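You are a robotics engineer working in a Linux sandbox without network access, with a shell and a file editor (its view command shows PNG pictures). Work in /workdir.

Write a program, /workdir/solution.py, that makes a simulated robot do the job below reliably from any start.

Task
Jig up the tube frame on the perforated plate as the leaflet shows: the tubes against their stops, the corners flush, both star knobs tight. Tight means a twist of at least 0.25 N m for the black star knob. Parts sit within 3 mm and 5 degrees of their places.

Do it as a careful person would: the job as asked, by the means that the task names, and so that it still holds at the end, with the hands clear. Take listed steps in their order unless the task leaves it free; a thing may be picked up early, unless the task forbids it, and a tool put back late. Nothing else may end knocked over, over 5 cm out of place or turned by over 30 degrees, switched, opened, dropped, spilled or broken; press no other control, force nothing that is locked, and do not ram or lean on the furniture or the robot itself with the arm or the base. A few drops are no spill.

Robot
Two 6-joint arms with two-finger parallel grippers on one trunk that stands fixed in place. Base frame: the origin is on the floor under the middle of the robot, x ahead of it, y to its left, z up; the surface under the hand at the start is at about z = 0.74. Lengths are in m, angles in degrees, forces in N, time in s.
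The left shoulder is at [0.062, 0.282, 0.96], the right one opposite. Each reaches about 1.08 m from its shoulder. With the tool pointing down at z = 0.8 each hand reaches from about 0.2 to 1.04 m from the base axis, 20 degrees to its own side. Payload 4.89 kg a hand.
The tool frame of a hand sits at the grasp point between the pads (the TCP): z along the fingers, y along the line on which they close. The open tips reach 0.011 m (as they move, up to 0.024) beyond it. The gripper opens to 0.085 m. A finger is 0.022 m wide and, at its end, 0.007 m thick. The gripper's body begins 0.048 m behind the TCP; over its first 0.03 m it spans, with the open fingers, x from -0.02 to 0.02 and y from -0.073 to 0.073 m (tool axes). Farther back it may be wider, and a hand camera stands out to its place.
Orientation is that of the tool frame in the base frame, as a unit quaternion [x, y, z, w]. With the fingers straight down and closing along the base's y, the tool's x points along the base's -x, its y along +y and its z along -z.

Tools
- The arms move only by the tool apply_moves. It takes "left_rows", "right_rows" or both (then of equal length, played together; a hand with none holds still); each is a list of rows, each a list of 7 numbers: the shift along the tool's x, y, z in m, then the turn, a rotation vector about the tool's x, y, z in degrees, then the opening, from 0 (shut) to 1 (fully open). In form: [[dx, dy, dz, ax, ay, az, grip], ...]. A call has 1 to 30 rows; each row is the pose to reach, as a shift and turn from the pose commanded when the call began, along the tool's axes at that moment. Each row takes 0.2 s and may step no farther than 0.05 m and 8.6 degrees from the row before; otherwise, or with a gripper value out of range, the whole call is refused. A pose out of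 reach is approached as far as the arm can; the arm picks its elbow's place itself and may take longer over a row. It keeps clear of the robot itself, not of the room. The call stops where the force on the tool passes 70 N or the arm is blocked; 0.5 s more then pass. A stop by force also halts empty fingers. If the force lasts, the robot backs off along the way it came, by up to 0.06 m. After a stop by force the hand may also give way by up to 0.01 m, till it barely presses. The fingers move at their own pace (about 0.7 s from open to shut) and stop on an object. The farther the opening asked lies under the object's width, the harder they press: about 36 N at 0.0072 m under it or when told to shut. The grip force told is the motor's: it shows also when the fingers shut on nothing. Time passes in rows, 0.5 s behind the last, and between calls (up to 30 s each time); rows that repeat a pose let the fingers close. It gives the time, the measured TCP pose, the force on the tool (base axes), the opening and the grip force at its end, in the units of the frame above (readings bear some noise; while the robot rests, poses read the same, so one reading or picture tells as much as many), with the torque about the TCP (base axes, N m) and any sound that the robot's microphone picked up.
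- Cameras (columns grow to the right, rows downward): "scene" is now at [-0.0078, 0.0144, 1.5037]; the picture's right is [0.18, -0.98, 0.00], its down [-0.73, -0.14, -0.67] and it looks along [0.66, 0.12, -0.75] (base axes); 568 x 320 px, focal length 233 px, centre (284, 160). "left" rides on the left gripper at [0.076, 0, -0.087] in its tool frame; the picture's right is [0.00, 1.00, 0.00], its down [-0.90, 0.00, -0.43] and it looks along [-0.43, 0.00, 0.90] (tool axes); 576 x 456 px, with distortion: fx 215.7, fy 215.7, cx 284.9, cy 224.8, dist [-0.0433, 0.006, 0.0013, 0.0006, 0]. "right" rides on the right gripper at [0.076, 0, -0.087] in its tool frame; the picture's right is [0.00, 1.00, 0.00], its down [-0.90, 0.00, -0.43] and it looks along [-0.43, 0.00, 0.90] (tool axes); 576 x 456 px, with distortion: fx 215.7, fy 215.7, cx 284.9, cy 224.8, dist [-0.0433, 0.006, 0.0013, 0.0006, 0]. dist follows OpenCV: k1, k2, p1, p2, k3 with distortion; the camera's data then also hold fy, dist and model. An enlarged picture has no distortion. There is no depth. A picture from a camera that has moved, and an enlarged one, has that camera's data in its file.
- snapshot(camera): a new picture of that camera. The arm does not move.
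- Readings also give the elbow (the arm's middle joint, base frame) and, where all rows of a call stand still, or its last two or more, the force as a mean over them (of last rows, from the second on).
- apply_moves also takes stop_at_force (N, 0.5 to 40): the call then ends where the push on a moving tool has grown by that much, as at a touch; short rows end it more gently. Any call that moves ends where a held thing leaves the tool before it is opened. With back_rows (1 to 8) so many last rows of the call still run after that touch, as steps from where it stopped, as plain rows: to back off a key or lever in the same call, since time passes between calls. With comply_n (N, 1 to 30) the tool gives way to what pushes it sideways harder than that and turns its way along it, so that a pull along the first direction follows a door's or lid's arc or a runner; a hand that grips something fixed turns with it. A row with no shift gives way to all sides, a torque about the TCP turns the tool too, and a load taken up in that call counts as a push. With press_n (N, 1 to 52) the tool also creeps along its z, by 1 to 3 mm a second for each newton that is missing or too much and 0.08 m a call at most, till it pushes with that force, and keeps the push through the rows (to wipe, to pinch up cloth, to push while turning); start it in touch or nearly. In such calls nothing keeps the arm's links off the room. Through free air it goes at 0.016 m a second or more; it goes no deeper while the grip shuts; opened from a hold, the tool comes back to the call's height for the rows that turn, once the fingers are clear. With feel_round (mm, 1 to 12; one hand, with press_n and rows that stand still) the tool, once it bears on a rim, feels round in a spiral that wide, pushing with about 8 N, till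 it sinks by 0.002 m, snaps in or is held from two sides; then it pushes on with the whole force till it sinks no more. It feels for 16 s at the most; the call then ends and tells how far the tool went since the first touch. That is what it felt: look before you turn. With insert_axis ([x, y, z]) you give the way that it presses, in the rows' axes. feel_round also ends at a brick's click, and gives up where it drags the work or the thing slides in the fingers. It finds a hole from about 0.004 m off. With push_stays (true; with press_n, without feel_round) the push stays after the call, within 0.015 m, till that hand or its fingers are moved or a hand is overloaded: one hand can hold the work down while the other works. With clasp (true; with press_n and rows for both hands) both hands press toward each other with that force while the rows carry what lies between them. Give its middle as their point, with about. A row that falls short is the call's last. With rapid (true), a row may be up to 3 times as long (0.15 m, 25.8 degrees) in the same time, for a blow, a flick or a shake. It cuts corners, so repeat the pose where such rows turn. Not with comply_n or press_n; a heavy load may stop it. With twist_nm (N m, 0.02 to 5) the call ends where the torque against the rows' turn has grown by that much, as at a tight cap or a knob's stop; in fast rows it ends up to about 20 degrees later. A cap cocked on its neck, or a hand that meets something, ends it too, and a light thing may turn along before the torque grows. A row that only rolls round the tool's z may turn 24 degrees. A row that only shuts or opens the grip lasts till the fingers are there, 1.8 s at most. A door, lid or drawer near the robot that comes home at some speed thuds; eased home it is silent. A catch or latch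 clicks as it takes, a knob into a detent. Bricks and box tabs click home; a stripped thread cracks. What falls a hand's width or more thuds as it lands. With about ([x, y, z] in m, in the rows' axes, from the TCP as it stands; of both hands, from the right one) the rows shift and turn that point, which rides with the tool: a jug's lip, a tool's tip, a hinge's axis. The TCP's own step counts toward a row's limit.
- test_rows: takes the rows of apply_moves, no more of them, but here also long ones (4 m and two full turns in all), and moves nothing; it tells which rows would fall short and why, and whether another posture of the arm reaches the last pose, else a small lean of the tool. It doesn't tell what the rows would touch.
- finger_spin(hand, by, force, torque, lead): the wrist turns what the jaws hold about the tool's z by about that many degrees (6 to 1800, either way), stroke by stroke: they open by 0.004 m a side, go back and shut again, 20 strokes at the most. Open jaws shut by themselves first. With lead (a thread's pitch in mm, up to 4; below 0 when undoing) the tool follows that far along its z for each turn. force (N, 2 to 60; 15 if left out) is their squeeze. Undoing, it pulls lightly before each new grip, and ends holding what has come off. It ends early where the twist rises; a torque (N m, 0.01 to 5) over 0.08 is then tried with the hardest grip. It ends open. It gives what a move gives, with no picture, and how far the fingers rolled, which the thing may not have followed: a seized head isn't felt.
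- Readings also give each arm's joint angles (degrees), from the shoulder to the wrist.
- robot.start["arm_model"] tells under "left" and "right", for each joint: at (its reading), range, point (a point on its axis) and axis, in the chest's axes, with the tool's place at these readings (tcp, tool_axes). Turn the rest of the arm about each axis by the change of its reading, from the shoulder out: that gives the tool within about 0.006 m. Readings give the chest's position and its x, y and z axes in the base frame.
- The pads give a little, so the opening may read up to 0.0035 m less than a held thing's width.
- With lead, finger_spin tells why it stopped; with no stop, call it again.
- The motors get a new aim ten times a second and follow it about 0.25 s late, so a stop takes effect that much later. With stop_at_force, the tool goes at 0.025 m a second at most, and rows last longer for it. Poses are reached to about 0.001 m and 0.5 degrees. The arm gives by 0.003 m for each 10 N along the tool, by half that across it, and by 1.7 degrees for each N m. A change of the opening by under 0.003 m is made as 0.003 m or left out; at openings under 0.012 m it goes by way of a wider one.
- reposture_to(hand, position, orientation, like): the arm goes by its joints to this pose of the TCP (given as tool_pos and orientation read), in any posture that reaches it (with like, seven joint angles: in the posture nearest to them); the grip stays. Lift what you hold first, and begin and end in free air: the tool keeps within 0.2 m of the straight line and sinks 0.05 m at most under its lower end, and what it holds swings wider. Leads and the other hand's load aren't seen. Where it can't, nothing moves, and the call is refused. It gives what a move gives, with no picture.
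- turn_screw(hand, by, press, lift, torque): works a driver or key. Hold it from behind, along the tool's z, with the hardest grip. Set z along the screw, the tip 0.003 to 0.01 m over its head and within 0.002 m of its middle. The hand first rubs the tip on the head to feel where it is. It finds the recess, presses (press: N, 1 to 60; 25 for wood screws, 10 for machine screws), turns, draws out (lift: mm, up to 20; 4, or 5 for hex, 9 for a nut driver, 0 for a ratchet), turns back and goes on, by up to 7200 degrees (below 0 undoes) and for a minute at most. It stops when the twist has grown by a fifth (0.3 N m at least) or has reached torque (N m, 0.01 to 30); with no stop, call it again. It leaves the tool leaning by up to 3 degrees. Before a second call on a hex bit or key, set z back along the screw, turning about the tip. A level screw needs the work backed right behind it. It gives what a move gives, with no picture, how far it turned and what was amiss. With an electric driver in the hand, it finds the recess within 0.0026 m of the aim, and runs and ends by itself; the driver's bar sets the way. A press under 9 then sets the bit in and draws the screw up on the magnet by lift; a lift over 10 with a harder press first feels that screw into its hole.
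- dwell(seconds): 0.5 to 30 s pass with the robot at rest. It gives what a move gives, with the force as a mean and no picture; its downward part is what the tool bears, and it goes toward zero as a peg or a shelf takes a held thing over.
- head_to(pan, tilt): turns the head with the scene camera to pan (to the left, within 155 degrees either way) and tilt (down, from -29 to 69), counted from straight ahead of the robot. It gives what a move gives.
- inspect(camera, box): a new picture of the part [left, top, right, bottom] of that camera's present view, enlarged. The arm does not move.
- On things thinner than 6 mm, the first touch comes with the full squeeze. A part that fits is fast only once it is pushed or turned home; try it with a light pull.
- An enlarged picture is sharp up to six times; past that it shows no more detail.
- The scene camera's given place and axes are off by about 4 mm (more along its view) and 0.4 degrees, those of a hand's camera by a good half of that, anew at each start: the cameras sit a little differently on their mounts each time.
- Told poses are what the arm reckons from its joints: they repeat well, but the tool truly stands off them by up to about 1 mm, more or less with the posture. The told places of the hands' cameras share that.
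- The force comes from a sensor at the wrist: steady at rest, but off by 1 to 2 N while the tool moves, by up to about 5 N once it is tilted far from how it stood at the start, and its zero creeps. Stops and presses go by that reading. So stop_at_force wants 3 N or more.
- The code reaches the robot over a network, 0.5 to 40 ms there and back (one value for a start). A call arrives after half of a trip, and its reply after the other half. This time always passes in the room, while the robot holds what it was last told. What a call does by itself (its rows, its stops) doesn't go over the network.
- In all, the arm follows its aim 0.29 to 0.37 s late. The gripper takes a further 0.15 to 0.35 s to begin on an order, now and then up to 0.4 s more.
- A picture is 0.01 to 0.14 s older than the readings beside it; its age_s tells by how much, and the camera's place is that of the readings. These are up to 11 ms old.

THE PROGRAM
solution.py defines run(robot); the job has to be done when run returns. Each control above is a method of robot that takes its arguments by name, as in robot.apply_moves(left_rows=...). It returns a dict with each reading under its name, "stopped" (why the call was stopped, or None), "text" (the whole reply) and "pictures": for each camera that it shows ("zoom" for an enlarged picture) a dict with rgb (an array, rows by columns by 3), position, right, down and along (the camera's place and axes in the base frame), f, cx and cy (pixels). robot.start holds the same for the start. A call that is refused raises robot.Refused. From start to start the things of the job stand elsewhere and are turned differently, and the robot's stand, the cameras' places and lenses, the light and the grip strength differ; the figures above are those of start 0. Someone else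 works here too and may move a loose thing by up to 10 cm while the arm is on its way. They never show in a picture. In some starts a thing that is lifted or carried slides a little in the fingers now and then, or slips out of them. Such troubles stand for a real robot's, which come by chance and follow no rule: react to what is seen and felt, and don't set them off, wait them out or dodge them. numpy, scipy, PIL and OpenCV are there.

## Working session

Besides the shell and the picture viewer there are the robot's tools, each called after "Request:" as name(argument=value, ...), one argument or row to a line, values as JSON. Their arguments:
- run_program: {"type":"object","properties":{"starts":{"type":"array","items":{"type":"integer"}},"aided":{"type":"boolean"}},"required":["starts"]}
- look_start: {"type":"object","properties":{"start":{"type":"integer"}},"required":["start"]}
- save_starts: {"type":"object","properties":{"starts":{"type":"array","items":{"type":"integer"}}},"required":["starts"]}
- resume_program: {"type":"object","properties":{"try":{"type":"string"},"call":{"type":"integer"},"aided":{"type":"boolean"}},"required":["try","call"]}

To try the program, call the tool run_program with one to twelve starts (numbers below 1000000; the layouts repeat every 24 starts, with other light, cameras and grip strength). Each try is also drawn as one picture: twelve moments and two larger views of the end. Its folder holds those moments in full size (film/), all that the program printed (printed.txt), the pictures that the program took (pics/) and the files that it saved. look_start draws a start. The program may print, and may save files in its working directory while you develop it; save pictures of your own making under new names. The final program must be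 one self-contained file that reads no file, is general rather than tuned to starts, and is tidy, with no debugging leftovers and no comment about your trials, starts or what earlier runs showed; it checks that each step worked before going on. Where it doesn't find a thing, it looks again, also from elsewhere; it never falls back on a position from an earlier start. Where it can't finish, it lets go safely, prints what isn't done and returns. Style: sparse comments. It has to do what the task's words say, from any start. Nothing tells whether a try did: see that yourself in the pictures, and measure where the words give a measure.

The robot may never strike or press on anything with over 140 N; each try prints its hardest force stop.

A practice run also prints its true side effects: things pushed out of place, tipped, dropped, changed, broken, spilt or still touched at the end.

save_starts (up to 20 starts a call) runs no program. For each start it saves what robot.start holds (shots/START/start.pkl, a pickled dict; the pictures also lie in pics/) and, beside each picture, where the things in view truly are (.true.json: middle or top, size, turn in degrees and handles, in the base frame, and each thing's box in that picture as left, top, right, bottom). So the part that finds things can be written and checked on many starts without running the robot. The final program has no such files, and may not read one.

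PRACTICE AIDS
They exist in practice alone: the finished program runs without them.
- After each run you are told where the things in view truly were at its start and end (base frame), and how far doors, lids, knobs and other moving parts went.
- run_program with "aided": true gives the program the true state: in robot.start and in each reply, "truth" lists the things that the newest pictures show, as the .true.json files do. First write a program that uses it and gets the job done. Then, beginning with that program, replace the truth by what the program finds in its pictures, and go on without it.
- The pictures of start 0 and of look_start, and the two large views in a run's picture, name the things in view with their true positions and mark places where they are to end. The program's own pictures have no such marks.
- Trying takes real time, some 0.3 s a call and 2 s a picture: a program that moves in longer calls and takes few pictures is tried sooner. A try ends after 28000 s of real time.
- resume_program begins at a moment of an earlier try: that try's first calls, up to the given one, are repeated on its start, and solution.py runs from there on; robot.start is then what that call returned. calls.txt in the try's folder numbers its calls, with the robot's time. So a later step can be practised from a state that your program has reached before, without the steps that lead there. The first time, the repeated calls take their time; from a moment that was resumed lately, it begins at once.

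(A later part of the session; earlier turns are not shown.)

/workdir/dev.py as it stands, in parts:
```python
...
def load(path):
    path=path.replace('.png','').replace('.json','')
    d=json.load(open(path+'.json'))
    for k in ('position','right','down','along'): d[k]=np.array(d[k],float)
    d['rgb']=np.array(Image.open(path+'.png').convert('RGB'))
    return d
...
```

```bash
cd /workdir && ls && cat build.sh && cat src/p1_geometry.py
```

```text
build.sh
dev.py
lib.py
lib0.py
mont.py
pics
runs
shots
solution.py
src
start0
t1.py
t2.py
t3.py
t4.py
t5.py
t6.py
v
x_survey.py
#!/bin/sh
cd /workdir; cat src/p[0-9]_*.py > lib.py; cat lib.py $1 > solution.py
"""Jig up the tube frame on the perforated plate, in the leaflet's order.

Stops go in B1 F1 A3 G3 B5 F5 and pins in D2 D4; then come the long tubes, short tubes,
cross plate, clamp bars, thrust rings and star knobs. Lengths are in m, angles in degrees.
"""
from dataclasses import dataclass, field, replace

import cv2
import numpy as np
from scipy.optimize import least_squares
from scipy.spatial.transform import Rotation

MM = 0.001
TABLE = 0.740
PLATE_TOP = TABLE + 42 * MM
RACK_TOP = TABLE + 24 * MM
STUD_TOP = PLATE_TOP + 62 * MM
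HOLE_PITCH = 50 * MM
THREAD_PITCH = 1.5 * MM
STUDS = ("B3", "F3")
HOLES = [c + r for c in "ABCDEFG" for r in "12345" if c + r not in STUDS]
UP = np.array([0.0, 0.0, 1.0])
DOWN = np.diag([-1.0, 1.0, -1.0])


# ---------------------------------------------------------------- geometry

def turn(vector):
    return Rotation.from_rotvec(np.asarray(vector, float), degrees=True).as_matrix()


def turn_of(matrix):
    return Rotation.from_matrix(matrix).as_rotvec(degrees=True)


def rot_y(angle):
    c, s = np.cos(np.radians(angle)), np.sin(np.radians(angle))
    return np.array([[c, 0, s], [0, 1, 0], [-s, 0, c]])


def rot_z(angle):
    c, s = np.cos(np.radians(angle)), np.sin(np.radians(angle))
    return np.array([[c, -s, 0], [s, c, 0], [0, 0, 1]])


def unit(v):
    return v / (np.linalg.norm(v, axis=-1, keepdims=True) + 1e-12)


def wrap(angle, period=360):
    return (angle + period / 2) % period - period / 2


def heading(v):
    return float(np.degrees(np.arctan2(v[1], v[0])))


def apart(a, b):
    return float(np.hypot(a[0] - b[0], a[1] - b[1]))


class Pose:
    def __init__(self, p, R=None):
        self.p = np.array(p, float)
        self.R = np.eye(3) if R is None else R

    def __matmul__(self, other):
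        return Pose(self.p + self.R @ other.p, self.R @ other.R)

    def inverse(self):
        return Pose(-self.R.T @ self.p, self.R.T)

    def to_world(self, points):
        return np.asarray(points) @ self.R.T + self.p

    def to_local(self, points):
        return (np.asarray(points) - self.p) @ self.R

    def shifted(self, shift):
        return Pose(self.p + shift, self.R)

    def at_height(self, z):
        return Pose([self.p[0], self.p[1], z], self.R)

    def toward(self, other, share):
        return Pose(self.p + share * (other.p - self.p), self.R @ turn(share * turn_of(self.R.T @ other.R)))

    @property
    def yaw(self):
        return heading(self.R[:, 0])


def hole(name):
    """A hole's place in the plate's frame, whose origin is the middle of its top."""
    return np.array([int(name[1]) - 3, 3 - "ABCDEFG".index(name[0]), 0]) * HOLE_PITCH


# ---------------------------------------------------------------- shapes

def circle(radius, z, centre=(0, 0), lobes=0.0, count=None):
    """Points of a level circle (or six-lobed star) and their tangents."""
    count = count or int(np.clip(radius * 4000, 16, 72))
    a = np.linspace(0, 2 * np.pi, count, endpoint=False)[:, None] + [0, 1e-3]
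    r = radius * (1 + lobes * np.cos(6 * a))
    points = np.stack([centre[0] + r * np.cos(a), centre[1] + r * np.sin(a), z + 0 * a], -1)
    return points[:, 0], unit(points[:, 1] - points[:, 0])


def segment(a, b, count):
    a, b = np.array(a, float), np.array(b, float)
    share = (np.arange(count)[:, None] + 0.5) / count
    return a + share * (b - a), np.tile(unit(b - a), (count, 1))


def joined(curves):
    return tuple(np.concatenate(c) for c in zip(*curves))


class Turned:
    """A part turned about its z axis; the profile holds (radius, z, lobes) in mm, from the foot up."""

    def __init__(self, profile, solids, bore=()):
        self.profile = np.array([(r * MM, z * MM, lobes) for r, z, lobes in profile])
        self.bore = [(r * MM, z * MM) for r, z in bore]
        self.solids = [(r * MM, None, z0 * MM, z1 * MM) for r, z0, z1 in solids]
        self.height = self.profile[-1, 1]
        self.radius = max(s[0] for s in self.solids)

    def contains(self, points):
        r, z, lobes = self.profile.T
        z = z + np.arange(len(z)) * 1e-9
        outer = np.interp(points[..., 2], z, r, left=0, right=0)
        angle = np.arctan2(points[..., 1], points[..., 0])
        outer = outer * (1 + np.interp(points[..., 2], z, lobes) * np.cos(6 * angle))
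        radial = np.hypot(points[..., 0], points[..., 1])
        inner = np.interp(points[..., 2], *np.array(self.bore).T[::-1]) + 0.05 * MM if self.bore else -1
        return (radial < outer - 0.05 * MM) & (radial > inner)

    def edges(self, eye):
        """The rims and outline that can be seen from the eye."""
        curves = [circle(r, z, lobes=lobes) for r, z, lobes in self.profile]
        curves += [circle(r, z) for r, z in self.bore]
        toward, distance = np.arctan2(eye[1], eye[0]), np.hypot(eye[0], eye[1])
        for (r0, z0, lobes), (r1, z1, _) in zip(self.profile, self.profile[1:]):
            if r0 == r1 and not lobes and distance > 2 * r0:
                for a in toward + np.arccos(r0 / distance) * np.array([-1, 1]):
                    x, y = r0 * np.cos(a), r0 * np.sin(a)
                    curves.append(segment((x, y, z0), (x, y, z1), int((z1 - z0) / (1.5 * MM))))
        points, tangents = joined(curves)
        steps = np.geomspace(0.3 * MM, 60 * MM, 40)[:, None]
        seen = ~self.contains(points[:, None] + unit(eye - points)[:, None] * steps).any(1)
        return points[seen], tangents[seen]


class Block:
    """A bar or tube along its x axis, with holes through its top; sizes in mm."""

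    def __init__(self, length, width, height, holes=(), rounding=0.0):
        self.length, self.width, self.height = length * MM, width * MM, height * MM
        self.holes = [(x * MM, r * MM) for x, r in holes]
        self.rounding = rounding * MM
        self.solids = [(self.length / 2, self.width / 2, 0, self.height)]
        self.radius = np.hypot(self.length, self.width) / 2

    def edges(self, eye):
        a, b, h, c = self.length / 2, self.width / 2 - self.rounding, self.height, self.rounding
        curves = [segment((-a, s * b, h - c), (a, s * b, h - c), 40) for s in (-1, 1)]
        curves += [segment((s * a, c - b, h), (s * a, b - c, h), 20) for s in (-1, 1)]
        curves += [circle(r, h, (x, 0), count=32) for x, r in self.holes]
        return joined(curves)


class Plate:
    solids = [(125 * MM, 175 * MM, TABLE - PLATE_TOP, 0)]
    rims = joined([circle(8 * MM, 0, hole(name), count=20) for name in HOLES])

    def edges(self, eye):
        return self.rims


SHAPES = {
    "stop": Turned([(6.9, 0, 0), (7.7, 0.8, 0), (7.7, 18, 0), (12.5, 18, 0), (12.5, 39, 0), (11.5, 40, 0)],
                   [(7.7, 0, 18), (12.5, 18, 40)]),
    "pin": Turned([(6.9, 0, 0), (7.7, 0.8, 0), (7.7, 18, 0), (11, 18, 0), (11, 25.3, 0), (10.3, 26, 0),
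                   (6, 26, 0), (6, 41, 0), (3.5, 48, 0)], [(7.7, 0, 18), (11, 18, 26), (6, 26, 48)]),
    "ring": Turned([(13, 0, 0), (13.8, 0.8, 0), (13.8, 8.2, 0), (13, 9, 0)], [(13.8, 0, 9)],
                   bore=[(6.3, 0), (5.3, 1), (5.3, 8), (6.3, 9)]),
    "knob": Turned([(10, 0, 0), (10, 12, 0), (20.7, 12, 0.06), (20.7, 23, 0.06), (18.3, 26, 0.06)],
                   [(10, 0, 12), (22, 12, 26)]),
    "long tube": Block(274, 25, 25, rounding=0.7),
    "short tube": Block(123, 25, 25, rounding=0.7),
    "cross plate": Block(123, 40, 10, holes=[(-50, 6.4), (50, 6.4)]),
    "bar": Block(160, 40, 12, holes=[(0, 5.5)]),
    "plate": Plate(),
}


# ---------------------------------------------------------------- the hand's outline

CAMERA_AT = np.array([0.076, 0, -0.087])
FULL_OPENING = 0.085


def tip_reach(opening):
    """How far the finger tips stand beyond the TCP."""
    link = 57.5 * MM
    return 24 * MM - link + np.sqrt(link ** 2 - (opening / 2 - 5.7 * MM) ** 2)


def hand_boxes(opening):
    """Fingers, links and palm as (low corner, high corner) in the tool frame."""
    tip, pad = tip_reach(opening), opening / 2
    boxes = []
    for half_x, inner, outer, start, end in ((11, 0, 7.5, 0, 38), (8, 7, 14, 6, 40), (14, 0, 22, 39, 48),
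                                             (19, 0, 32, 45, 60), (20, -4, 42, 60, 80)):
        low = np.array([-half_x * MM, pad + inner * MM, tip - end * MM])
        high = np.array([half_x * MM, min(pad + outer * MM, 0.076), tip - start * MM])
        boxes += [(low, high), (low * [1, -1, 1], high * [1, -1, 1])]
    boxes.append((np.array([-0.021, -0.074, -0.085]), np.array([0.021, 0.074, -0.047])))
    return boxes


def box_grid(low, high, spacing):
    """Points on the surface of a box."""
    counts = [int(np.ceil(abs(b - a) / spacing)) + 1 for a, b in zip(low, high)]
    index = np.indices(counts).reshape(3, -1).T
    last = np.maximum(np.array(counts) - 1, 1)
    return low + (high - low) * (index / last)[((index == 0) | (index == last)).any(1)]
```

```bash
cd /workdir && cat src/p2_camera.py && cat src/p4_arm.py && cat x_survey.py && cat dev.py mont.py
```

```text
# ---------------------------------------------------------------- pictures

def sample(image, uv):
    flat = (uv.reshape(-1, 2) - 0.5).astype(np.float32)
    count = len(flat)
    flat = np.pad(flat, ((0, -count % 512), (0, 0))).reshape(-1, 512, 2)
    values = cv2.remap(image, flat, None, cv2.INTER_LINEAR)
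    return values.reshape(-1, *image.shape[2:])[:count].reshape(*uv.shape[:-1], *image.shape[2:])


class View:
    """A picture and its camera; the mount corrects the camera's told place."""

    def __init__(self, picture, mount=None, tool=None, opening=None):
        self.rgb = np.asarray(picture["rgb"], np.float32)
        u, _, v = np.linalg.svd(np.array([picture[k] for k in ("right", "down", "along")], float).T)
        self.told = Pose(picture["position"], u @ v)
        self.camera = self.told @ mount if mount else self.told
        self.f, self.centre = picture["f"], np.array([picture["cx"], picture["cy"]])
        self.distortion = picture.get("dist")
        self.tool, self.opening = tool, opening
        self.tensors = {}
        self.free = np.zeros(self.rgb.shape[:2], np.float32)
        self.free[2:-2, 2:-2] = 1
        self.frame = self.free.copy()
        if tool:
            for low, high in hand_boxes(opening):
                corners = self.project(tool.to_world(box_grid(low, high, 0.02)))
                cv2.fillConvexPoly(self.free, cv2.convexHull(np.clip(corners, -2e4, 2e4).astype(np.int32)), 0)

    def project(self, points, camera=None):
        q = (camera or self.camera).to_local(points)
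        xy = q[..., :2] / np.maximum(q[..., 2:], 1e-3)
        if self.distortion is not None:
            k1, k2, p1, p2 = self.distortion[:4]
            x, y = xy[..., 0], xy[..., 1]
            r = np.minimum(x * x + y * y, 4)
            gain = 1 + k1 * r + k2 * r * r
            xy = np.stack([x * gain + 2 * p1 * x * y + p2 * (r + 2 * x * x),
                           y * gain + 2 * p2 * x * y + p1 * (r + 2 * y * y)], -1)
        return xy * self.f + self.centre

    def pixel_size(self, point):
        return float(np.linalg.norm(point - self.camera.p)) / self.f

    def shows(self, points):
        return sample(self.free, self.project(points)) > 0.99

    def gradients(self, blur):
        """Colour structure tensor, in units of the picture's noise."""
        if blur not in self.tensors:
            image = cv2.GaussianBlur(np.sqrt(self.rgb + 6), (0, 0), blur)
            gx, gy = cv2.Sobel(image, -1, 1, 0) * blur / 8, cv2.Sobel(image, -1, 0, 1) * blur / 8
            tensor = np.dstack([(gx * gx).sum(2), (gx * gy).sum(2), (gy * gy).sum(2)])
            noise = np.percentile((tensor[..., 0] + tensor[..., 2])[::3, ::3], 35)
            self.tensors[blur] = tensor / np.float32(6 * noise + 0.002)
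        return self.tensors[blur]

    def edge_strength(self, uv, normals, blur):
        """Squared colour gradient across a curve, less what runs along it."""
        xx, xy, yy = np.moveaxis(sample(self.gradients(blur), uv), -1, 0)
        nx, ny = normals[..., 0], normals[..., 1]
        across = xx * nx * nx + 2 * xy * nx * ny + yy * ny * ny
        return np.maximum(across - 4 * (xx + yy - across), 0)

    def outline(self, shape, pose, held=False):
        """The shape's edge points in view (in its own frame), their pixels and their normals."""
        points, tangents = shape.edges(pose.to_local(self.camera.p))
        world = pose.to_world(points)
        uv = self.project(world)
        along = unit(self.project(pose.to_world(points + tangents * 1e-4)) - uv)
        seen = sample(self.free, uv) > 0.99
        if held:
            between = abs(self.tool.to_local(world)[:, 1]) < self.opening / 2 + 1.5 * MM
            seen |= between & (sample(self.frame, uv) > 0.99) & (self.tool.to_local(world)[:, 0] > -0.03)
        return points[seen], uv[seen], (along[:, ::-1] * [1, -1])[seen]

    def edge_offsets(self, uv, normals, reach, blur):
        """The offset in pixels from each point to the edge near it, and whether there is one."""
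        steps = np.arange(-reach - 1, reach + 1.01, 0.5)
        g = np.sqrt(self.edge_strength(uv[:, None] + normals[:, None] * steps[:, None], normals[:, None], blur))
        peaks = (g[:, 1:-1] >= g[:, :-2]) & (g[:, 1:-1] > g[:, 2:])
        merit = peaks * np.sqrt(g[:, 1:-1]) * np.exp(-0.7 * (steps[1:-1] / reach) ** 2)
        k = merit.argmax(1) + 1
        a, b, c = (g[np.arange(len(g)), np.clip(k + j, 0, len(steps) - 1)] for j in (-2, 0, 2))
        offset = steps[k] + np.clip(0.5 * (a - c) / np.minimum(a - 2 * b + c, -1e-6), -0.5, 0.5)
        return offset, (merit.max(1) > 0) & (b > 1)


def moved(pose, motions, amounts, pivot):
    """The pose after a sum of motions, each a shift and a turn about the pivot."""
    motion = np.asarray(amounts) @ motions
    R = turn(motion[3:])
    return Pose(pivot + R @ (pose.p - pivot) + motion[:3], R @ pose.R)


def shift_along(axis):
    return np.r_[np.asarray(axis) * MM, 0, 0, 0]


def turn_about(axis):
    return np.r_[0, 0, 0, axis]


SLIDE = np.array([shift_along([1, 0, 0]), shift_along([0, 1, 0])])
SLIDE_AND_TURN = np.vstack([SLIDE, turn_about(UP)])


def search(view, shape, poses, axes, spans, held=False):
    """The best match of the shape's edges among the poses, each shifted over a grid along the axes."""
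    best = (-1.0, poses[0])
    size = view.pixel_size(poses[0].p)
    blur = min((1, 2, 3, 5), key=lambda b: abs(b - max(spans) / size / 16))
    grids = [np.linspace(-s, s, 2 * int(np.ceil(s / size / blur)) + 1) for s in spans]
    shifts = np.stack(np.meshgrid(*grids), -1).reshape(-1, len(spans))
    for pose in poses:
        points, uv, normals = view.outline(shape, pose, held)
        if len(points) < 20:
            continue
        thin = slice(None, None, len(points) // 120 + 1)
        world, uv, normals = pose.to_world(points[thin]), uv[thin], normals[thin]
        rates = np.array([(view.project(world + axis * MM) - uv) / MM for axis in axes])
        g = np.sqrt(view.edge_strength(uv + np.tensordot(shifts, rates, 1), normals, blur))
        scores = (g / (g + 2)).mean(1)
        if scores.max() > best[0]:
            best = (float(scores.max()), pose.shifted(shifts[scores.argmax()] @ np.array(axes)))
    return best


def refine(view, shape, pose, motions, doubt=None, pivot=None, held=False, reaches=(4, 2.5, 1.5)):
    """Fit the shape's edges to the picture. Gives the pose and the share of edge points that agree."""
    pivot = pose.p if pivot is None else pivot
    weights = 1 / np.array(doubt if doubt is not None else [5.0] * len(motions))
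    x, agree = np.zeros(len(motions)), 0.0
    for reach in reaches:
        points, uv, normals = view.outline(shape, moved(pose, motions, x, pivot), held)
        if len(points) < 20:
            return pose, 0.0
        offset, found = view.edge_offsets(uv, normals, reach, 1)
        if found.sum() < 12:
            return pose, 0.0
        rates = np.array([((view.project(moved(pose, motions, x + 0.1 * e, pivot).to_world(points)) - uv)
                           * normals).sum(1) / 0.1 for e in np.eye(len(x))]).T
        step = np.zeros(len(x))
        for _ in range(6):
            w = found / (1 + ((offset - rates @ step) / (0.2 + 0.25 * reach)) ** 2) ** 2
            step = np.linalg.solve((rates.T * w) @ rates + np.diag(weights ** 2),
                                   (rates.T * w) @ offset - weights ** 2 * x)
        x += step
        agree = float((found & (abs(offset - rates @ step) < 1.2)).mean())
    return moved(pose, motions, x, pivot), agree


def plan_view(view, image, low, high, z, size):
    """The image as seen from straight above at height z; rows run along x and columns along y."""
    x, y = np.meshgrid(np.arange(low[0], high[0], size), np.arange(low[1], high[1], size), indexing="ij")
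    uv = view.project(np.dstack([x, y, np.full_like(x, z)]))
    return sample(image, uv), sample(view.free, uv) > 0.99


def find_plate(views):
    """Rough pose of the plate, from its grid of dark holes."""
    low, high, size = np.array([0.2, -0.7]), np.array([1.3, 0.7]), 2.5 * MM
    spots = 0
    for view in views:
        blue, seen = plan_view(view, np.log(view.rgb[..., 2] + 10), low, high, PLATE_TOP, size)
        closed = cv2.morphologyEx(blue, cv2.MORPH_CLOSE, np.ones((11, 11)))
        dark = np.minimum(closed - blue, 0.5) * seen
        spots = spots + cv2.GaussianBlur(dark, (0, 0), 1.5) - cv2.GaussianBlur(dark, (0, 0), 5)
    best = (0.0, None)
    for yaw in np.arange(-40, 40.1, 1.0):
        kernel = np.zeros((161, 161), np.float32)
        for name in HOLES:
            kernel[tuple(np.round(80 + (rot_z(yaw) @ hole(name))[:2] / size).astype(int))] = 1 / len(HOLES)
        score = cv2.filter2D(spots, -1, kernel, borderType=cv2.BORDER_CONSTANT)
        if score.max() > best[0]:
            at = low + size * np.array(np.unravel_index(score.argmax(), score.shape))
            best = (float(score.max()), Pose([*at, PLATE_TOP], rot_z(yaw)))
    return best[1] if best[0] > 0.06 else None


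def calibrate(views, plate):
    """The camera's mount error and the plate's pose, from views of the plate with the wrist turned."""
    motions = np.vstack([SLIDE_AND_TURN, shift_along(UP)])
    shape = SHAPES["plate"]
    found = []
    for view in views:
        _, pose = search(view, shape, [plate @ Pose([0, 0, 0], rot_z(a)) for a in (-1, 0, 1)],
                         np.eye(3)[:2], (12 * MM, 12 * MM))
        pose, agree = refine(view, shape, pose, np.vstack([motions, [turn_about(e) for e in np.eye(3)[:2]]]),
                             reaches=(5, 4, 2.5, 1.5))
        points, uv, normals = view.outline(shape, pose)
        offset, good = view.edge_offsets(uv, normals, 1.5, 1)
        if agree > 0.4:
            found.append((view, points[good], (uv + normals * offset[:, None])[good], normals[good]))
    if len(found) < 3:
        return None

    def unpack(x):
        return Pose(x[4:7] * MM, turn(x[7:10])), moved(plate, motions, x[:4], plate.p)

    def misfit(x):
        mount, pose = unpack(x)
        parts = [((v.project(pose.to_world(p), v.told @ mount) - uv) * n).sum(1) for v, p, uv, n in found]
        return np.concatenate(parts + [x[4:7] / 3, x[7:10] / 0.4])

    fit = least_squares(misfit, np.zeros(10), loss="soft_l1", f_scale=0.5)
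    return unpack(fit.x) if np.median(abs(fit.fun)) < 0.8 else None


# ---------------------------------------------------------------- arms
# An aim is [x, y, z, yaw, lean]: the fingers always close along a level line, and lean
# tips them about that line, away from the hand's camera.

def aim_at(point, yaw=0.0, lean=0.0):
    return np.array([*point, yaw, lean], float)


def tool_pose(aim):
    return Pose(aim[:3], rot_z(aim[3]) @ rot_y(-aim[4]) @ DOWN)


def raised(aim, by):
    return aim + [0, 0, by, 0, 0]


def at_height(aim, z):
    return raised(aim, z - aim[2])


class Arm:
    def __init__(self, robot, side):
        self.robot, self.side = robot, side
        self.sign = 1 if side == "left" else -1
        start = robot.start
        model = start["arm_model"][side]
        used = [i for i, (low, high) in enumerate(model["range"]) if high > low]
        chest = Pose(start["chest position"], np.array(start["chest axes"]).T)
        self.used = used
        self.home = np.array(model["at"])[used]
        self.limits = np.array(model["range"])[used]
        self.points = chest.to_world(np.array(model["point"])[used])
        self.axes = unit(np.array(model["axis"])[used] @ chest.R.T)
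        self.home_tool = chest @ Pose(model["tcp"], np.array(model["tool_axes"]).T)
        self.read(start)
        self.grip = min(self.opening / FULL_OPENING, 1.0)
        self.mount = None
        self.lens = View(start["pictures"][side])
        self.camera_on_tool = self.tool.inverse() @ self.lens.told

    def read(self, reply):
        self.reply = reply
        self.tool = Pose(reply[self.side + "_tool_pos"], Rotation.from_quat(reply[self.side + "_orientation"]).as_matrix())
        self.force = np.array(reply[self.side + "_force"])
        self.torque = np.array(reply[self.side + "_wrist_torque"])
        self.opening = reply[self.side + "_gripper_width"]
        self.joints = np.array(reply[self.side + "_joint angles"])[self.used]
        yaw = heading(self.tool.R[:, 1]) - 90
        yaw += 360 * round((self.sign * (self.joints[5] - self.joints[0]) - yaw) / 360)
        ahead = rot_z(-yaw) @ self.tool.R[:, 2]
        self.aim = aim_at(self.tool.p, yaw, np.degrees(np.arctan2(ahead[0], -ahead[2])))
        return reply

    def solve(self, aim):
        """Joint angles for the aim in the arm's working posture, or None beyond its reach."""
        goal = tool_pose(aim)
        wrist = goal.p - 0.24 * goal.R[:, 2] - self.points[0]
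        swing = -self.sign * heading(wrist) - 10
        joints = np.array([swing, 25, 85, 110, 90, swing + self.sign * aim[3]], float)
        for _ in range(25):
            links, columns = Pose([0, 0, 0]), []
            for point, axis, R in zip(self.points, self.axes, turn(self.axes * (joints - self.home)[:, None])):
                columns.append((links.to_world(point), links.R @ axis))
                links = links @ Pose(point - R @ point, R)
            tool = links @ self.home_tool
            error = np.r_[goal.p - tool.p, 0.3 * np.radians(turn_of(goal.R @ tool.R.T))]
            if np.linalg.norm(error) < 0.5 * MM:
                within = (joints > self.limits[:, 0] + 8).all() and (joints < self.limits[:, 1] - 8).all()
                return joints if within and joints[2] > 18 else None
            points, axes = (np.array(c) for c in zip(*columns))
            J = np.hstack([np.cross(axes, tool.p - points), 0.3 * axes]).T
            step = np.degrees(np.linalg.solve(J.T @ J + 1e-5 * np.eye(6), J.T @ error))
            joints += step * min(1, 25 / abs(step).max())
        return None

    def reaches(self, *aims):
        return all(self.solve(aim) is not None for aim in aims)

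    def play(self, rows, **options):
        rows = [[float(v) for v in row] + [float(self.grip)] for row in rows]
        return self.read(self.robot.apply_moves(**{self.side + "_rows": rows}, **options))

    def move(self, *aims, step=0.045, settle=1, **options):
        """Go through the aims on straight lines. Gives the reason if the move was stopped."""
        path, here = [], self.aim
        for aim in aims:
            change = aim - here
            count = max(np.linalg.norm(change[:3]) / step, np.hypot(*change[3:]) / 8)
            if count > 0.02 or aim is aims[-1]:
                shares = np.linspace(0, 1, int(np.ceil(count + 1e-6)) + 1)[1:]
                if count > 0.4 and not options:
                    shares = np.insert(shares, -1, 1 - 0.2 / len(shares))
                path += [here + share * change for share in shares]
            here = aim
        path += [here] * settle
        while path:
            part, path = path[:30], path[30:]
            while abs(part[-1][3] - self.aim[3]) > 170 or abs(np.array(part)[:, 3] - self.aim[3]).max() > 170:
                path.insert(0, part.pop())
            steps = [self.tool.inverse() @ tool_pose(aim) for aim in part]
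            stopped = self.play([np.r_[s.p, turn_of(s.R)] for s in steps], **options)["stopped"]
            if stopped or np.linalg.norm(self.tool.p - part[-1][:3]) > 6 * MM:
                return stopped or "out of reach"
        return None

    def roll(self, angle, sink=0.0, step=22, **options):
        count = int(np.ceil(abs(angle) / step))
        return self.play([[0, 0, sink * k / count, 0, 0, angle * k / count] for k in range(1, count + 1)], **options)

    def set_opening(self, opening):
        self.grip = min(opening / FULL_OPENING, 1.0)

    def fingers_to(self, opening):
        self.set_opening(opening)
        self.play([np.zeros(6)])

    def look(self, points=None, box=None):
        """An enlarged picture of the box, or of what lies round the points."""
        if box is None:
            uv = self.lens.project(np.asarray(points), self.tool @ self.camera_on_tool)
            size = np.array(self.lens.rgb.shape[1::-1])
            low, high = np.clip(uv.min(0), 0, size), np.clip(uv.max(0), 0, size)
            half = np.clip(((high - low) / size).max(), 1 / 6, 1) * size / 2
            middle = np.clip((low + high) / 2, half, size - half)
            box = [*(middle - half), *(middle + half)]
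        reply = self.read(self.robot.inspect(camera=self.side, box=[int(round(v)) for v in box]))
        return View(reply["pictures"]["zoom"], self.mount, self.tool, self.opening)

def run(robot):
    import pickle,time
    arms={s:Arm(robot,s) for s in('left','right')}
    st=robot.start['pictures']
    plate=find_plate([View(st['scene'])]+[View(st[s],None,a.tool,a.opening) for s,a in arms.items()])
    out={'views':[]}
    orig=robot.inspect
    class W:
        start=robot.start
        def apply_moves(s,**k): return robot.apply_moves(**k)
        def inspect(s,**k):
            r=robot.inspect(**k);s.last=r;return r
    w=W()
    for a in arms.values(): a.robot=w
    def keep(a,tag):
        out['views'].append(dict(tag=tag,side=a.side,pic=w.last['pictures']['zoom'],tool=(a.tool.p,a.tool.R),opening=a.opening,truth=w.last.get('truth')))
    def park(a): return aim_at([0.5,a.sign*0.55,1.05])
    R=arms['right'];R.move(park(R))
    for s,a in arms.items():
        views=[]
        c=plate.p
        for d,z,yaw in (((-.03,0),.2,0),((-.04,0),.15,-a.sign*70),((-.06,0),.15,a.sign*50)):
            aim=aim_at([c[0]+d[0],c[1]+d[1]+a.sign*.03,c[2]+z],yaw)
            r=a.move(aim,settle=2);print(s,a.reply['t'],r,a.solve(aim),a.joints,(a.aim-aim).round(4))
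            views.append(a.look(box=[108,0,468,285]));keep(a,'cal')
        a.mount,p=calibrate(views,plate);print(a.mount.p*1e3,turn_of(a.mount.R),p.p,p.yaw)
        out[s]=(a.mount.p,a.mount.R,p.p,p.R)
        for dx,dy in ((-.08,.24),(.14,.26),(.14,.46),(-.08,.46)):
            aim=aim_at([c[0]+dx+.076,c[1]+a.sign*dy,1.0])
            while not a.reaches(aim):
                aim=aim+[-.012,0,0,0,1.5]
            r=a.move(aim);print(s,a.reply['t'],r,aim.round(3),(a.aim-aim).round(4))
            a.look(box=[108,0,468,285]);keep(a,'survey')
        if s=='left': a.move(park(a))
    pickle.dump(out,open('survey.pkl','wb'))
import numpy as np, json, cv2, glob, pickle
from PIL import Image
def load(path):
    path=path.replace('.png','').replace('.json','')
    d=json.load(open(path+'.json'))
    for k in ('position','right','down','along'): d[k]=np.array(d[k],float)
    d['rgb']=np.array(Image.open(path+'.png').convert('RGB'))
    return d
def save(im,path,scale=1):
    im=np.clip(im,0,255).astype(np.uint8)
    if scale!=1: im=cv2.resize(im,None,fx=scale,fy=scale,interpolation=cv2.INTER_CUBIC if scale>1 else cv2.INTER_AREA)
    Image.fromarray(im).save(path)
def tile(ims,cols,path,scale=1):
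    ims=[np.dstack([i]*3) if i.ndim==2 else i for i in ims]
    h=max(i.shape[0] for i in ims);w=max(i.shape[1] for i in ims)
    M=np.zeros((h*((len(ims)+cols-1)//cols),w*cols,3),np.uint8)
    for k,i in enumerate(ims): M[(k//cols)*h:(k//cols)*h+i.shape[0],(k%cols)*w:(k%cols)*w+i.shape[1]]=np.clip(i,0,255)
    save(M,path,scale)
import sys
from PIL import Image
def mont(files,out,cols=2,scale=1.0):
    ims=[Image.open(f).convert('RGB') for f in files]
    ims=[i.resize((int(i.width*scale),int(i.height*scale)),Image.LANCZOS) for i in ims]
    w=max(i.width for i in ims);h=max(i.height for i in ims)
    rows=(len(ims)+cols-1)//cols
    M=Image.new('RGB',(w*cols,h*rows))
    for k,i in enumerate(ims): M.paste(i,((k%cols)*w,(k//cols)*h))
    M.save(out)
if __name__=="__main__":
    mont(sys.argv[4:],sys.argv[1],int(sys.argv[2]),float(sys.argv[3]))
```

Request:
run_program(
  starts=[0],
  aided=true,
)

```text
start 0: the program crashed; ended at 6 s after 3 calls; force stops 0; side effects: none; picture: runs/014_start0/film.png
truly, at the start (base frame, m): silver stop middle [0.57, 0.38, 0.766], turned -90.0 degrees; silver stop middle [0.529, 0.18, 0.76], turned -149.0 degrees; silver stop middle [0.62, 0.38, 0.766], turned -90.0 degrees; silver stop middle [0.62, 0.33, 0.766], turned -90.0 degrees; silver stop middle [0.67, 0.38, 0.766], turned -90.0 degrees; silver stop middle [0.67, 0.33, 0.766], turned -90.0 degrees; brass locating pin middle [0.514, 0.358, 0.764], turned 111.0 degrees; long square tube middle [0.673, -0.115, 0.752], turned -11.0 degrees; short square tube middle [0.628, -0.279, 0.752], turned -1.0 degrees; orange clamp bar middle [0.592, 0.493, 0.746], turned 140.0 degrees; thrust ring middle [0.534, 0.612, 0.744], turned -15.0 degrees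; long square tube middle [0.66, -0.196, 0.752], turned 0.0 degrees; short square tube middle [0.781, -0.283, 0.752], turned 10.0 degrees; orange clamp bar middle [0.719, 0.529, 0.746], turned -8.0 degrees; thrust ring middle [0.779, 0.406, 0.744], turned 159.0 degrees; drilled cross plate middle [0.75, -0.427, 0.745], turned 121.0 degrees
truly, at the end (base frame, m): silver stop middle [0.57, 0.38, 0.766], turned -90.0 degrees; silver stop middle [0.529, 0.18, 0.76], turned -149.0 degrees; silver stop middle [0.62, 0.38, 0.766], turned -90.0 degrees; silver stop middle [0.62, 0.33, 0.766], turned -90.0 degrees; silver stop middle [0.67, 0.38, 0.766], turned -90.0 degrees; silver stop middle [0.67, 0.33, 0.766], turned -90.0 degrees; brass locating pin middle [0.85, 0.524, 0.764], turned 12.0 degrees; brass locating pin middle [0.514, 0.358, 0.764], turned 111.0 degrees; long square tube middle [0.673, -0.115, 0.752], turned -11.0 degrees; short square tube middle [0.628, -0.279, 0.752], turned -1.0 degrees; orange clamp bar middle [0.592, 0.493, 0.746], turned 140.0 degrees; thrust ring middle [0.534, 0.612, 0.744], turned -15.0 degrees; long square tube middle [0.66, -0.196, 0.752], turned 0.0 degrees; short square tube middle [0.781, -0.283, 0.752], turned 10.0 degrees; orange clamp bar middle [0.719, 0.529, 0.746], turned -8.0 degrees; thrust ring middle [0.779, 0.406, 0.744], turned 159.0 degrees
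left 5.5 None [ 13.58620382  25.63559854  82.04342878 107.68204887  90.00538088
  13.6004724 ] [ 13.6  25.7  82.1 107.7  90.   13.6] [-0.0003  0.0001 -0.0005  0.      0.    ]
Traceback (most recent call last):
  File "solution.py", line 593, in run
    views.append(a.look(box=[108,0,468,285]));keep(a,'cal')
                 ~~~~~~^^^^^^^^^^^^^^^^^^^^^
  File "solution.py", line 566, in look
    reply = self.read(self.robot.inspect(camera=self.side, box=[int(round(v)) for v in box]))
  File "solution.py", line 483, in read
    self.tool = Pose(reply[self.side + "_tool_pos"], Rotation.from_quat(reply[self.side + "_orientation"]).as_matrix())
                     ~~~~~^^^^^^^^^^^^^^^^^^^^^^^^^
KeyError: 'left_tool_pos'
```

Request:
run_program(
  starts=[0],
  aided=true,
)

```text
start 0: the program ran to its end; ended at 44 s after 30 calls; force stops 0; side effects: none; picture: runs/015_start0/film.png
truly, at the start (base frame, m): silver stop middle [0.57, 0.38, 0.766], turned -90.0 degrees; silver stop middle [0.529, 0.18, 0.76], turned -149.0 degrees; silver stop middle [0.62, 0.38, 0.766], turned -90.0 degrees; silver stop middle [0.62, 0.33, 0.766], turned -90.0 degrees; silver stop middle [0.67, 0.38, 0.766], turned -90.0 degrees; silver stop middle [0.67, 0.33, 0.766], turned -90.0 degrees; brass locating pin middle [0.514, 0.358, 0.764], turned 111.0 degrees; long square tube middle [0.673, -0.115, 0.752], turned -11.0 degrees; short square tube middle [0.628, -0.279, 0.752], turned -1.0 degrees; orange clamp bar middle [0.592, 0.493, 0.746], turned 140.0 degrees; thrust ring middle [0.534, 0.612, 0.744], turned -15.0 degrees; long square tube middle [0.66, -0.196, 0.752], turned 0.0 degrees; short square tube middle [0.781, -0.283, 0.752], turned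 10.0 degrees; orange clamp bar middle [0.719, 0.529, 0.746], turned -8.0 degrees; thrust ring middle [0.779, 0.406, 0.744], turned 159.0 degrees; drilled cross plate middle [0.75, -0.427, 0.745], turned 121.0 degrees
truly, at the end (base frame, m): silver stop middle [0.57, 0.38, 0.766], turned -90.0 degrees; silver stop middle [0.529, 0.18, 0.76], turned -149.0 degrees; silver stop middle [0.62, 0.38, 0.766], turned -90.0 degrees; silver stop middle [0.62, 0.33, 0.766], turned -90.0 degrees; silver stop middle [0.67, 0.38, 0.766], turned -90.0 degrees; silver stop middle [0.67, 0.33, 0.766], turned -90.0 degrees; brass locating pin middle [0.85, 0.524, 0.764], turned 12.0 degrees; brass locating pin middle [0.514, 0.358, 0.764], turned 111.0 degrees; long square tube middle [0.673, -0.115, 0.752], turned -11.0 degrees; short square tube middle [0.628, -0.279, 0.752], turned -1.0 degrees; orange clamp bar middle [0.592, 0.493, 0.746], turned 140.0 degrees; thrust ring middle [0.534, 0.612, 0.744], turned -15.0 degrees; long square tube middle [0.66, -0.196, 0.752], turned 0.0 degrees; short square tube middle [0.781, -0.283, 0.752], turned 10.0 degrees; orange clamp bar middle [0.719, 0.529, 0.746], turned -8.0 degrees; thrust ring middle [0.779, 0.406, 0.744], turned 159.0 degrees
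left 5.5 None [ 13.58620382  25.63559854  82.04342878 107.68204887  90.00538088
  13.6004724 ] [ 13.6  25.7  82.  107.6  90.   13.6] [0.0001 0.0003 0.0001 0.     0.    ]
left 8.6 None [ 13.79771726  26.92303767  87.93992394 114.86601767  90.00537645
 -56.1880118 ] [ 13.8  27.1  87.6 114.5  90.  -56.1] [ 0.000e+00 -3.000e-04 -1.000e-04  1.100e-01 -1.222e-01]
left 12.8 None [ 14.22536661  24.68504677  91.34794036 116.03604193  90.00537899
  64.23964377] [ 14.3  24.6  91.6 116.5  90.3  64.3] [-5.000e-04  2.000e-04  1.000e-04 -9.810e-02  4.638e-01]
[-0.4721676  -1.88156914 -0.3171132 ] [-0.28556689 -0.37404079  0.28989406] [0.69477737 0.10013618 0.78093121] -0.2597654316796752
left 15.4 None [0.694 0.345 1.    0.    0.   ] [ 0.0008  0.0009 -0.0017  0.1146 -0.0003]
left 17.4 None [0.914 0.365 1.    0.    0.   ] [-0.0006 -0.0014 -0.0011  0.1145 -0.1145]
left 19.5 None [0.914 0.565 1.    0.    0.   ] [ 7.000e-04  5.000e-04 -1.000e-04 -4.584e-01  5.000e-04]
left 21.6 None [0.694 0.565 1.    0.    0.   ] [-3.000e-04 -7.000e-04  3.000e-04  1.142e-01  3.437e-01]
right 27.9 None [29.34196637 41.87084783 55.7960596  97.66521395 90.00033765 29.32612735] [29.4 41.9 55.7 97.6 90.  29.4] [0.0001 0.0007 0.     0.     0.    ]
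right 30.9 None [ 29.70576358  42.13073866  62.78440999 104.91440344  90.00023754
 -40.31007404] [ 29.7  42.3  62.5 104.5  90.  -40.3] [ 2.000e-04 -6.000e-04  1.000e-04  4.950e-02 -1.877e-01]
right 35.3 None [ 30.47175653  39.93150604  66.61565056 106.54613342  90.00026791
  80.45591516] [ 30.5  39.9  66.8 106.8  90.2  80.6] [-1.000e-04 -0.000e+00 -3.000e-04 -5.440e-02  2.077e-01]
[0.15464971 0.18524666 0.20202111] [ 0.13737396  0.02764431 -0.23210835] [0.69517311 0.10007119 0.78712988] 0.08152110152219832
right 37.9 None [ 0.694 -0.135  1.     0.     0.   ] [ 3.000e-04 -1.000e-04 -9.000e-04 -1.146e-01 -1.000e-04]
right 39.9 None [ 0.89  -0.155  1.     0.     3.   ] [-2.000e-04  1.000e-04 -6.000e-04  2.700e-03 -2.503e-01]
right 42.0 None [ 0.914 -0.355  1.     0.     0.   ] [ 3.000e-04 -0.000e+00  5.000e-04  0.000e+00  3.438e-01]
right 44.0 None [ 0.694 -0.355  1.     0.     0.   ] [ 0.0004 -0.0004  0.0005  0.      0.    ]
```

```bash
cd /workdir && ls runs/015_start0 runs/015_start0/pics && python mont.py v/a.png 4 0.8 $(ls runs/015_start0/pics/*zoom.png | sed -n '4,7p;11,14p') && python - <<'E'
import json,glob
for s in range(12):
    zs=set()
    for f in glob.glob(f'shots/{s}/pics/*.true.json'):
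        d=json.load(open(f))
        for t in (d if isinstance(d,list) else d.get('things',[])):
            if 'tube' in t['name']: zs.add(t.get('centre',t.get('middle'))[2])
    print(s,zs)
E
```

```text
runs/015_start0:
calls.txt
film
film.png
pics
printed.txt
solution.py
survey.pkl

runs/015_start0/pics:
000_left.json
000_left.png
000_right.json
000_right.png
000_scene.json
000_scene.png
004_zoom.json
004_zoom.png
006_zoom.json
006_zoom.png
009_zoom.json
009_zoom.png
011_zoom.json
011_zoom.png
013_zoom.json
013_zoom.png
016_zoom.json
016_zoom.png
018_zoom.json
018_zoom.png
022_zoom.json
022_zoom.png
024_zoom.json
024_zoom.png
027_zoom.json
027_zoom.png
029_zoom.json
029_zoom.png
031_zoom.json
031_zoom.png
034_zoom.json
034_zoom.png
036_zoom.json
036_zoom.png
0 {0.752}
1 {0.752}
2 {0.752}
3 {0.752}
4 {0.752}
5 {0.752}
6 {0.752}
7 {0.752}
8 {0.752}
9 {0.752}
10 {0.752}
11 {0.752}
```

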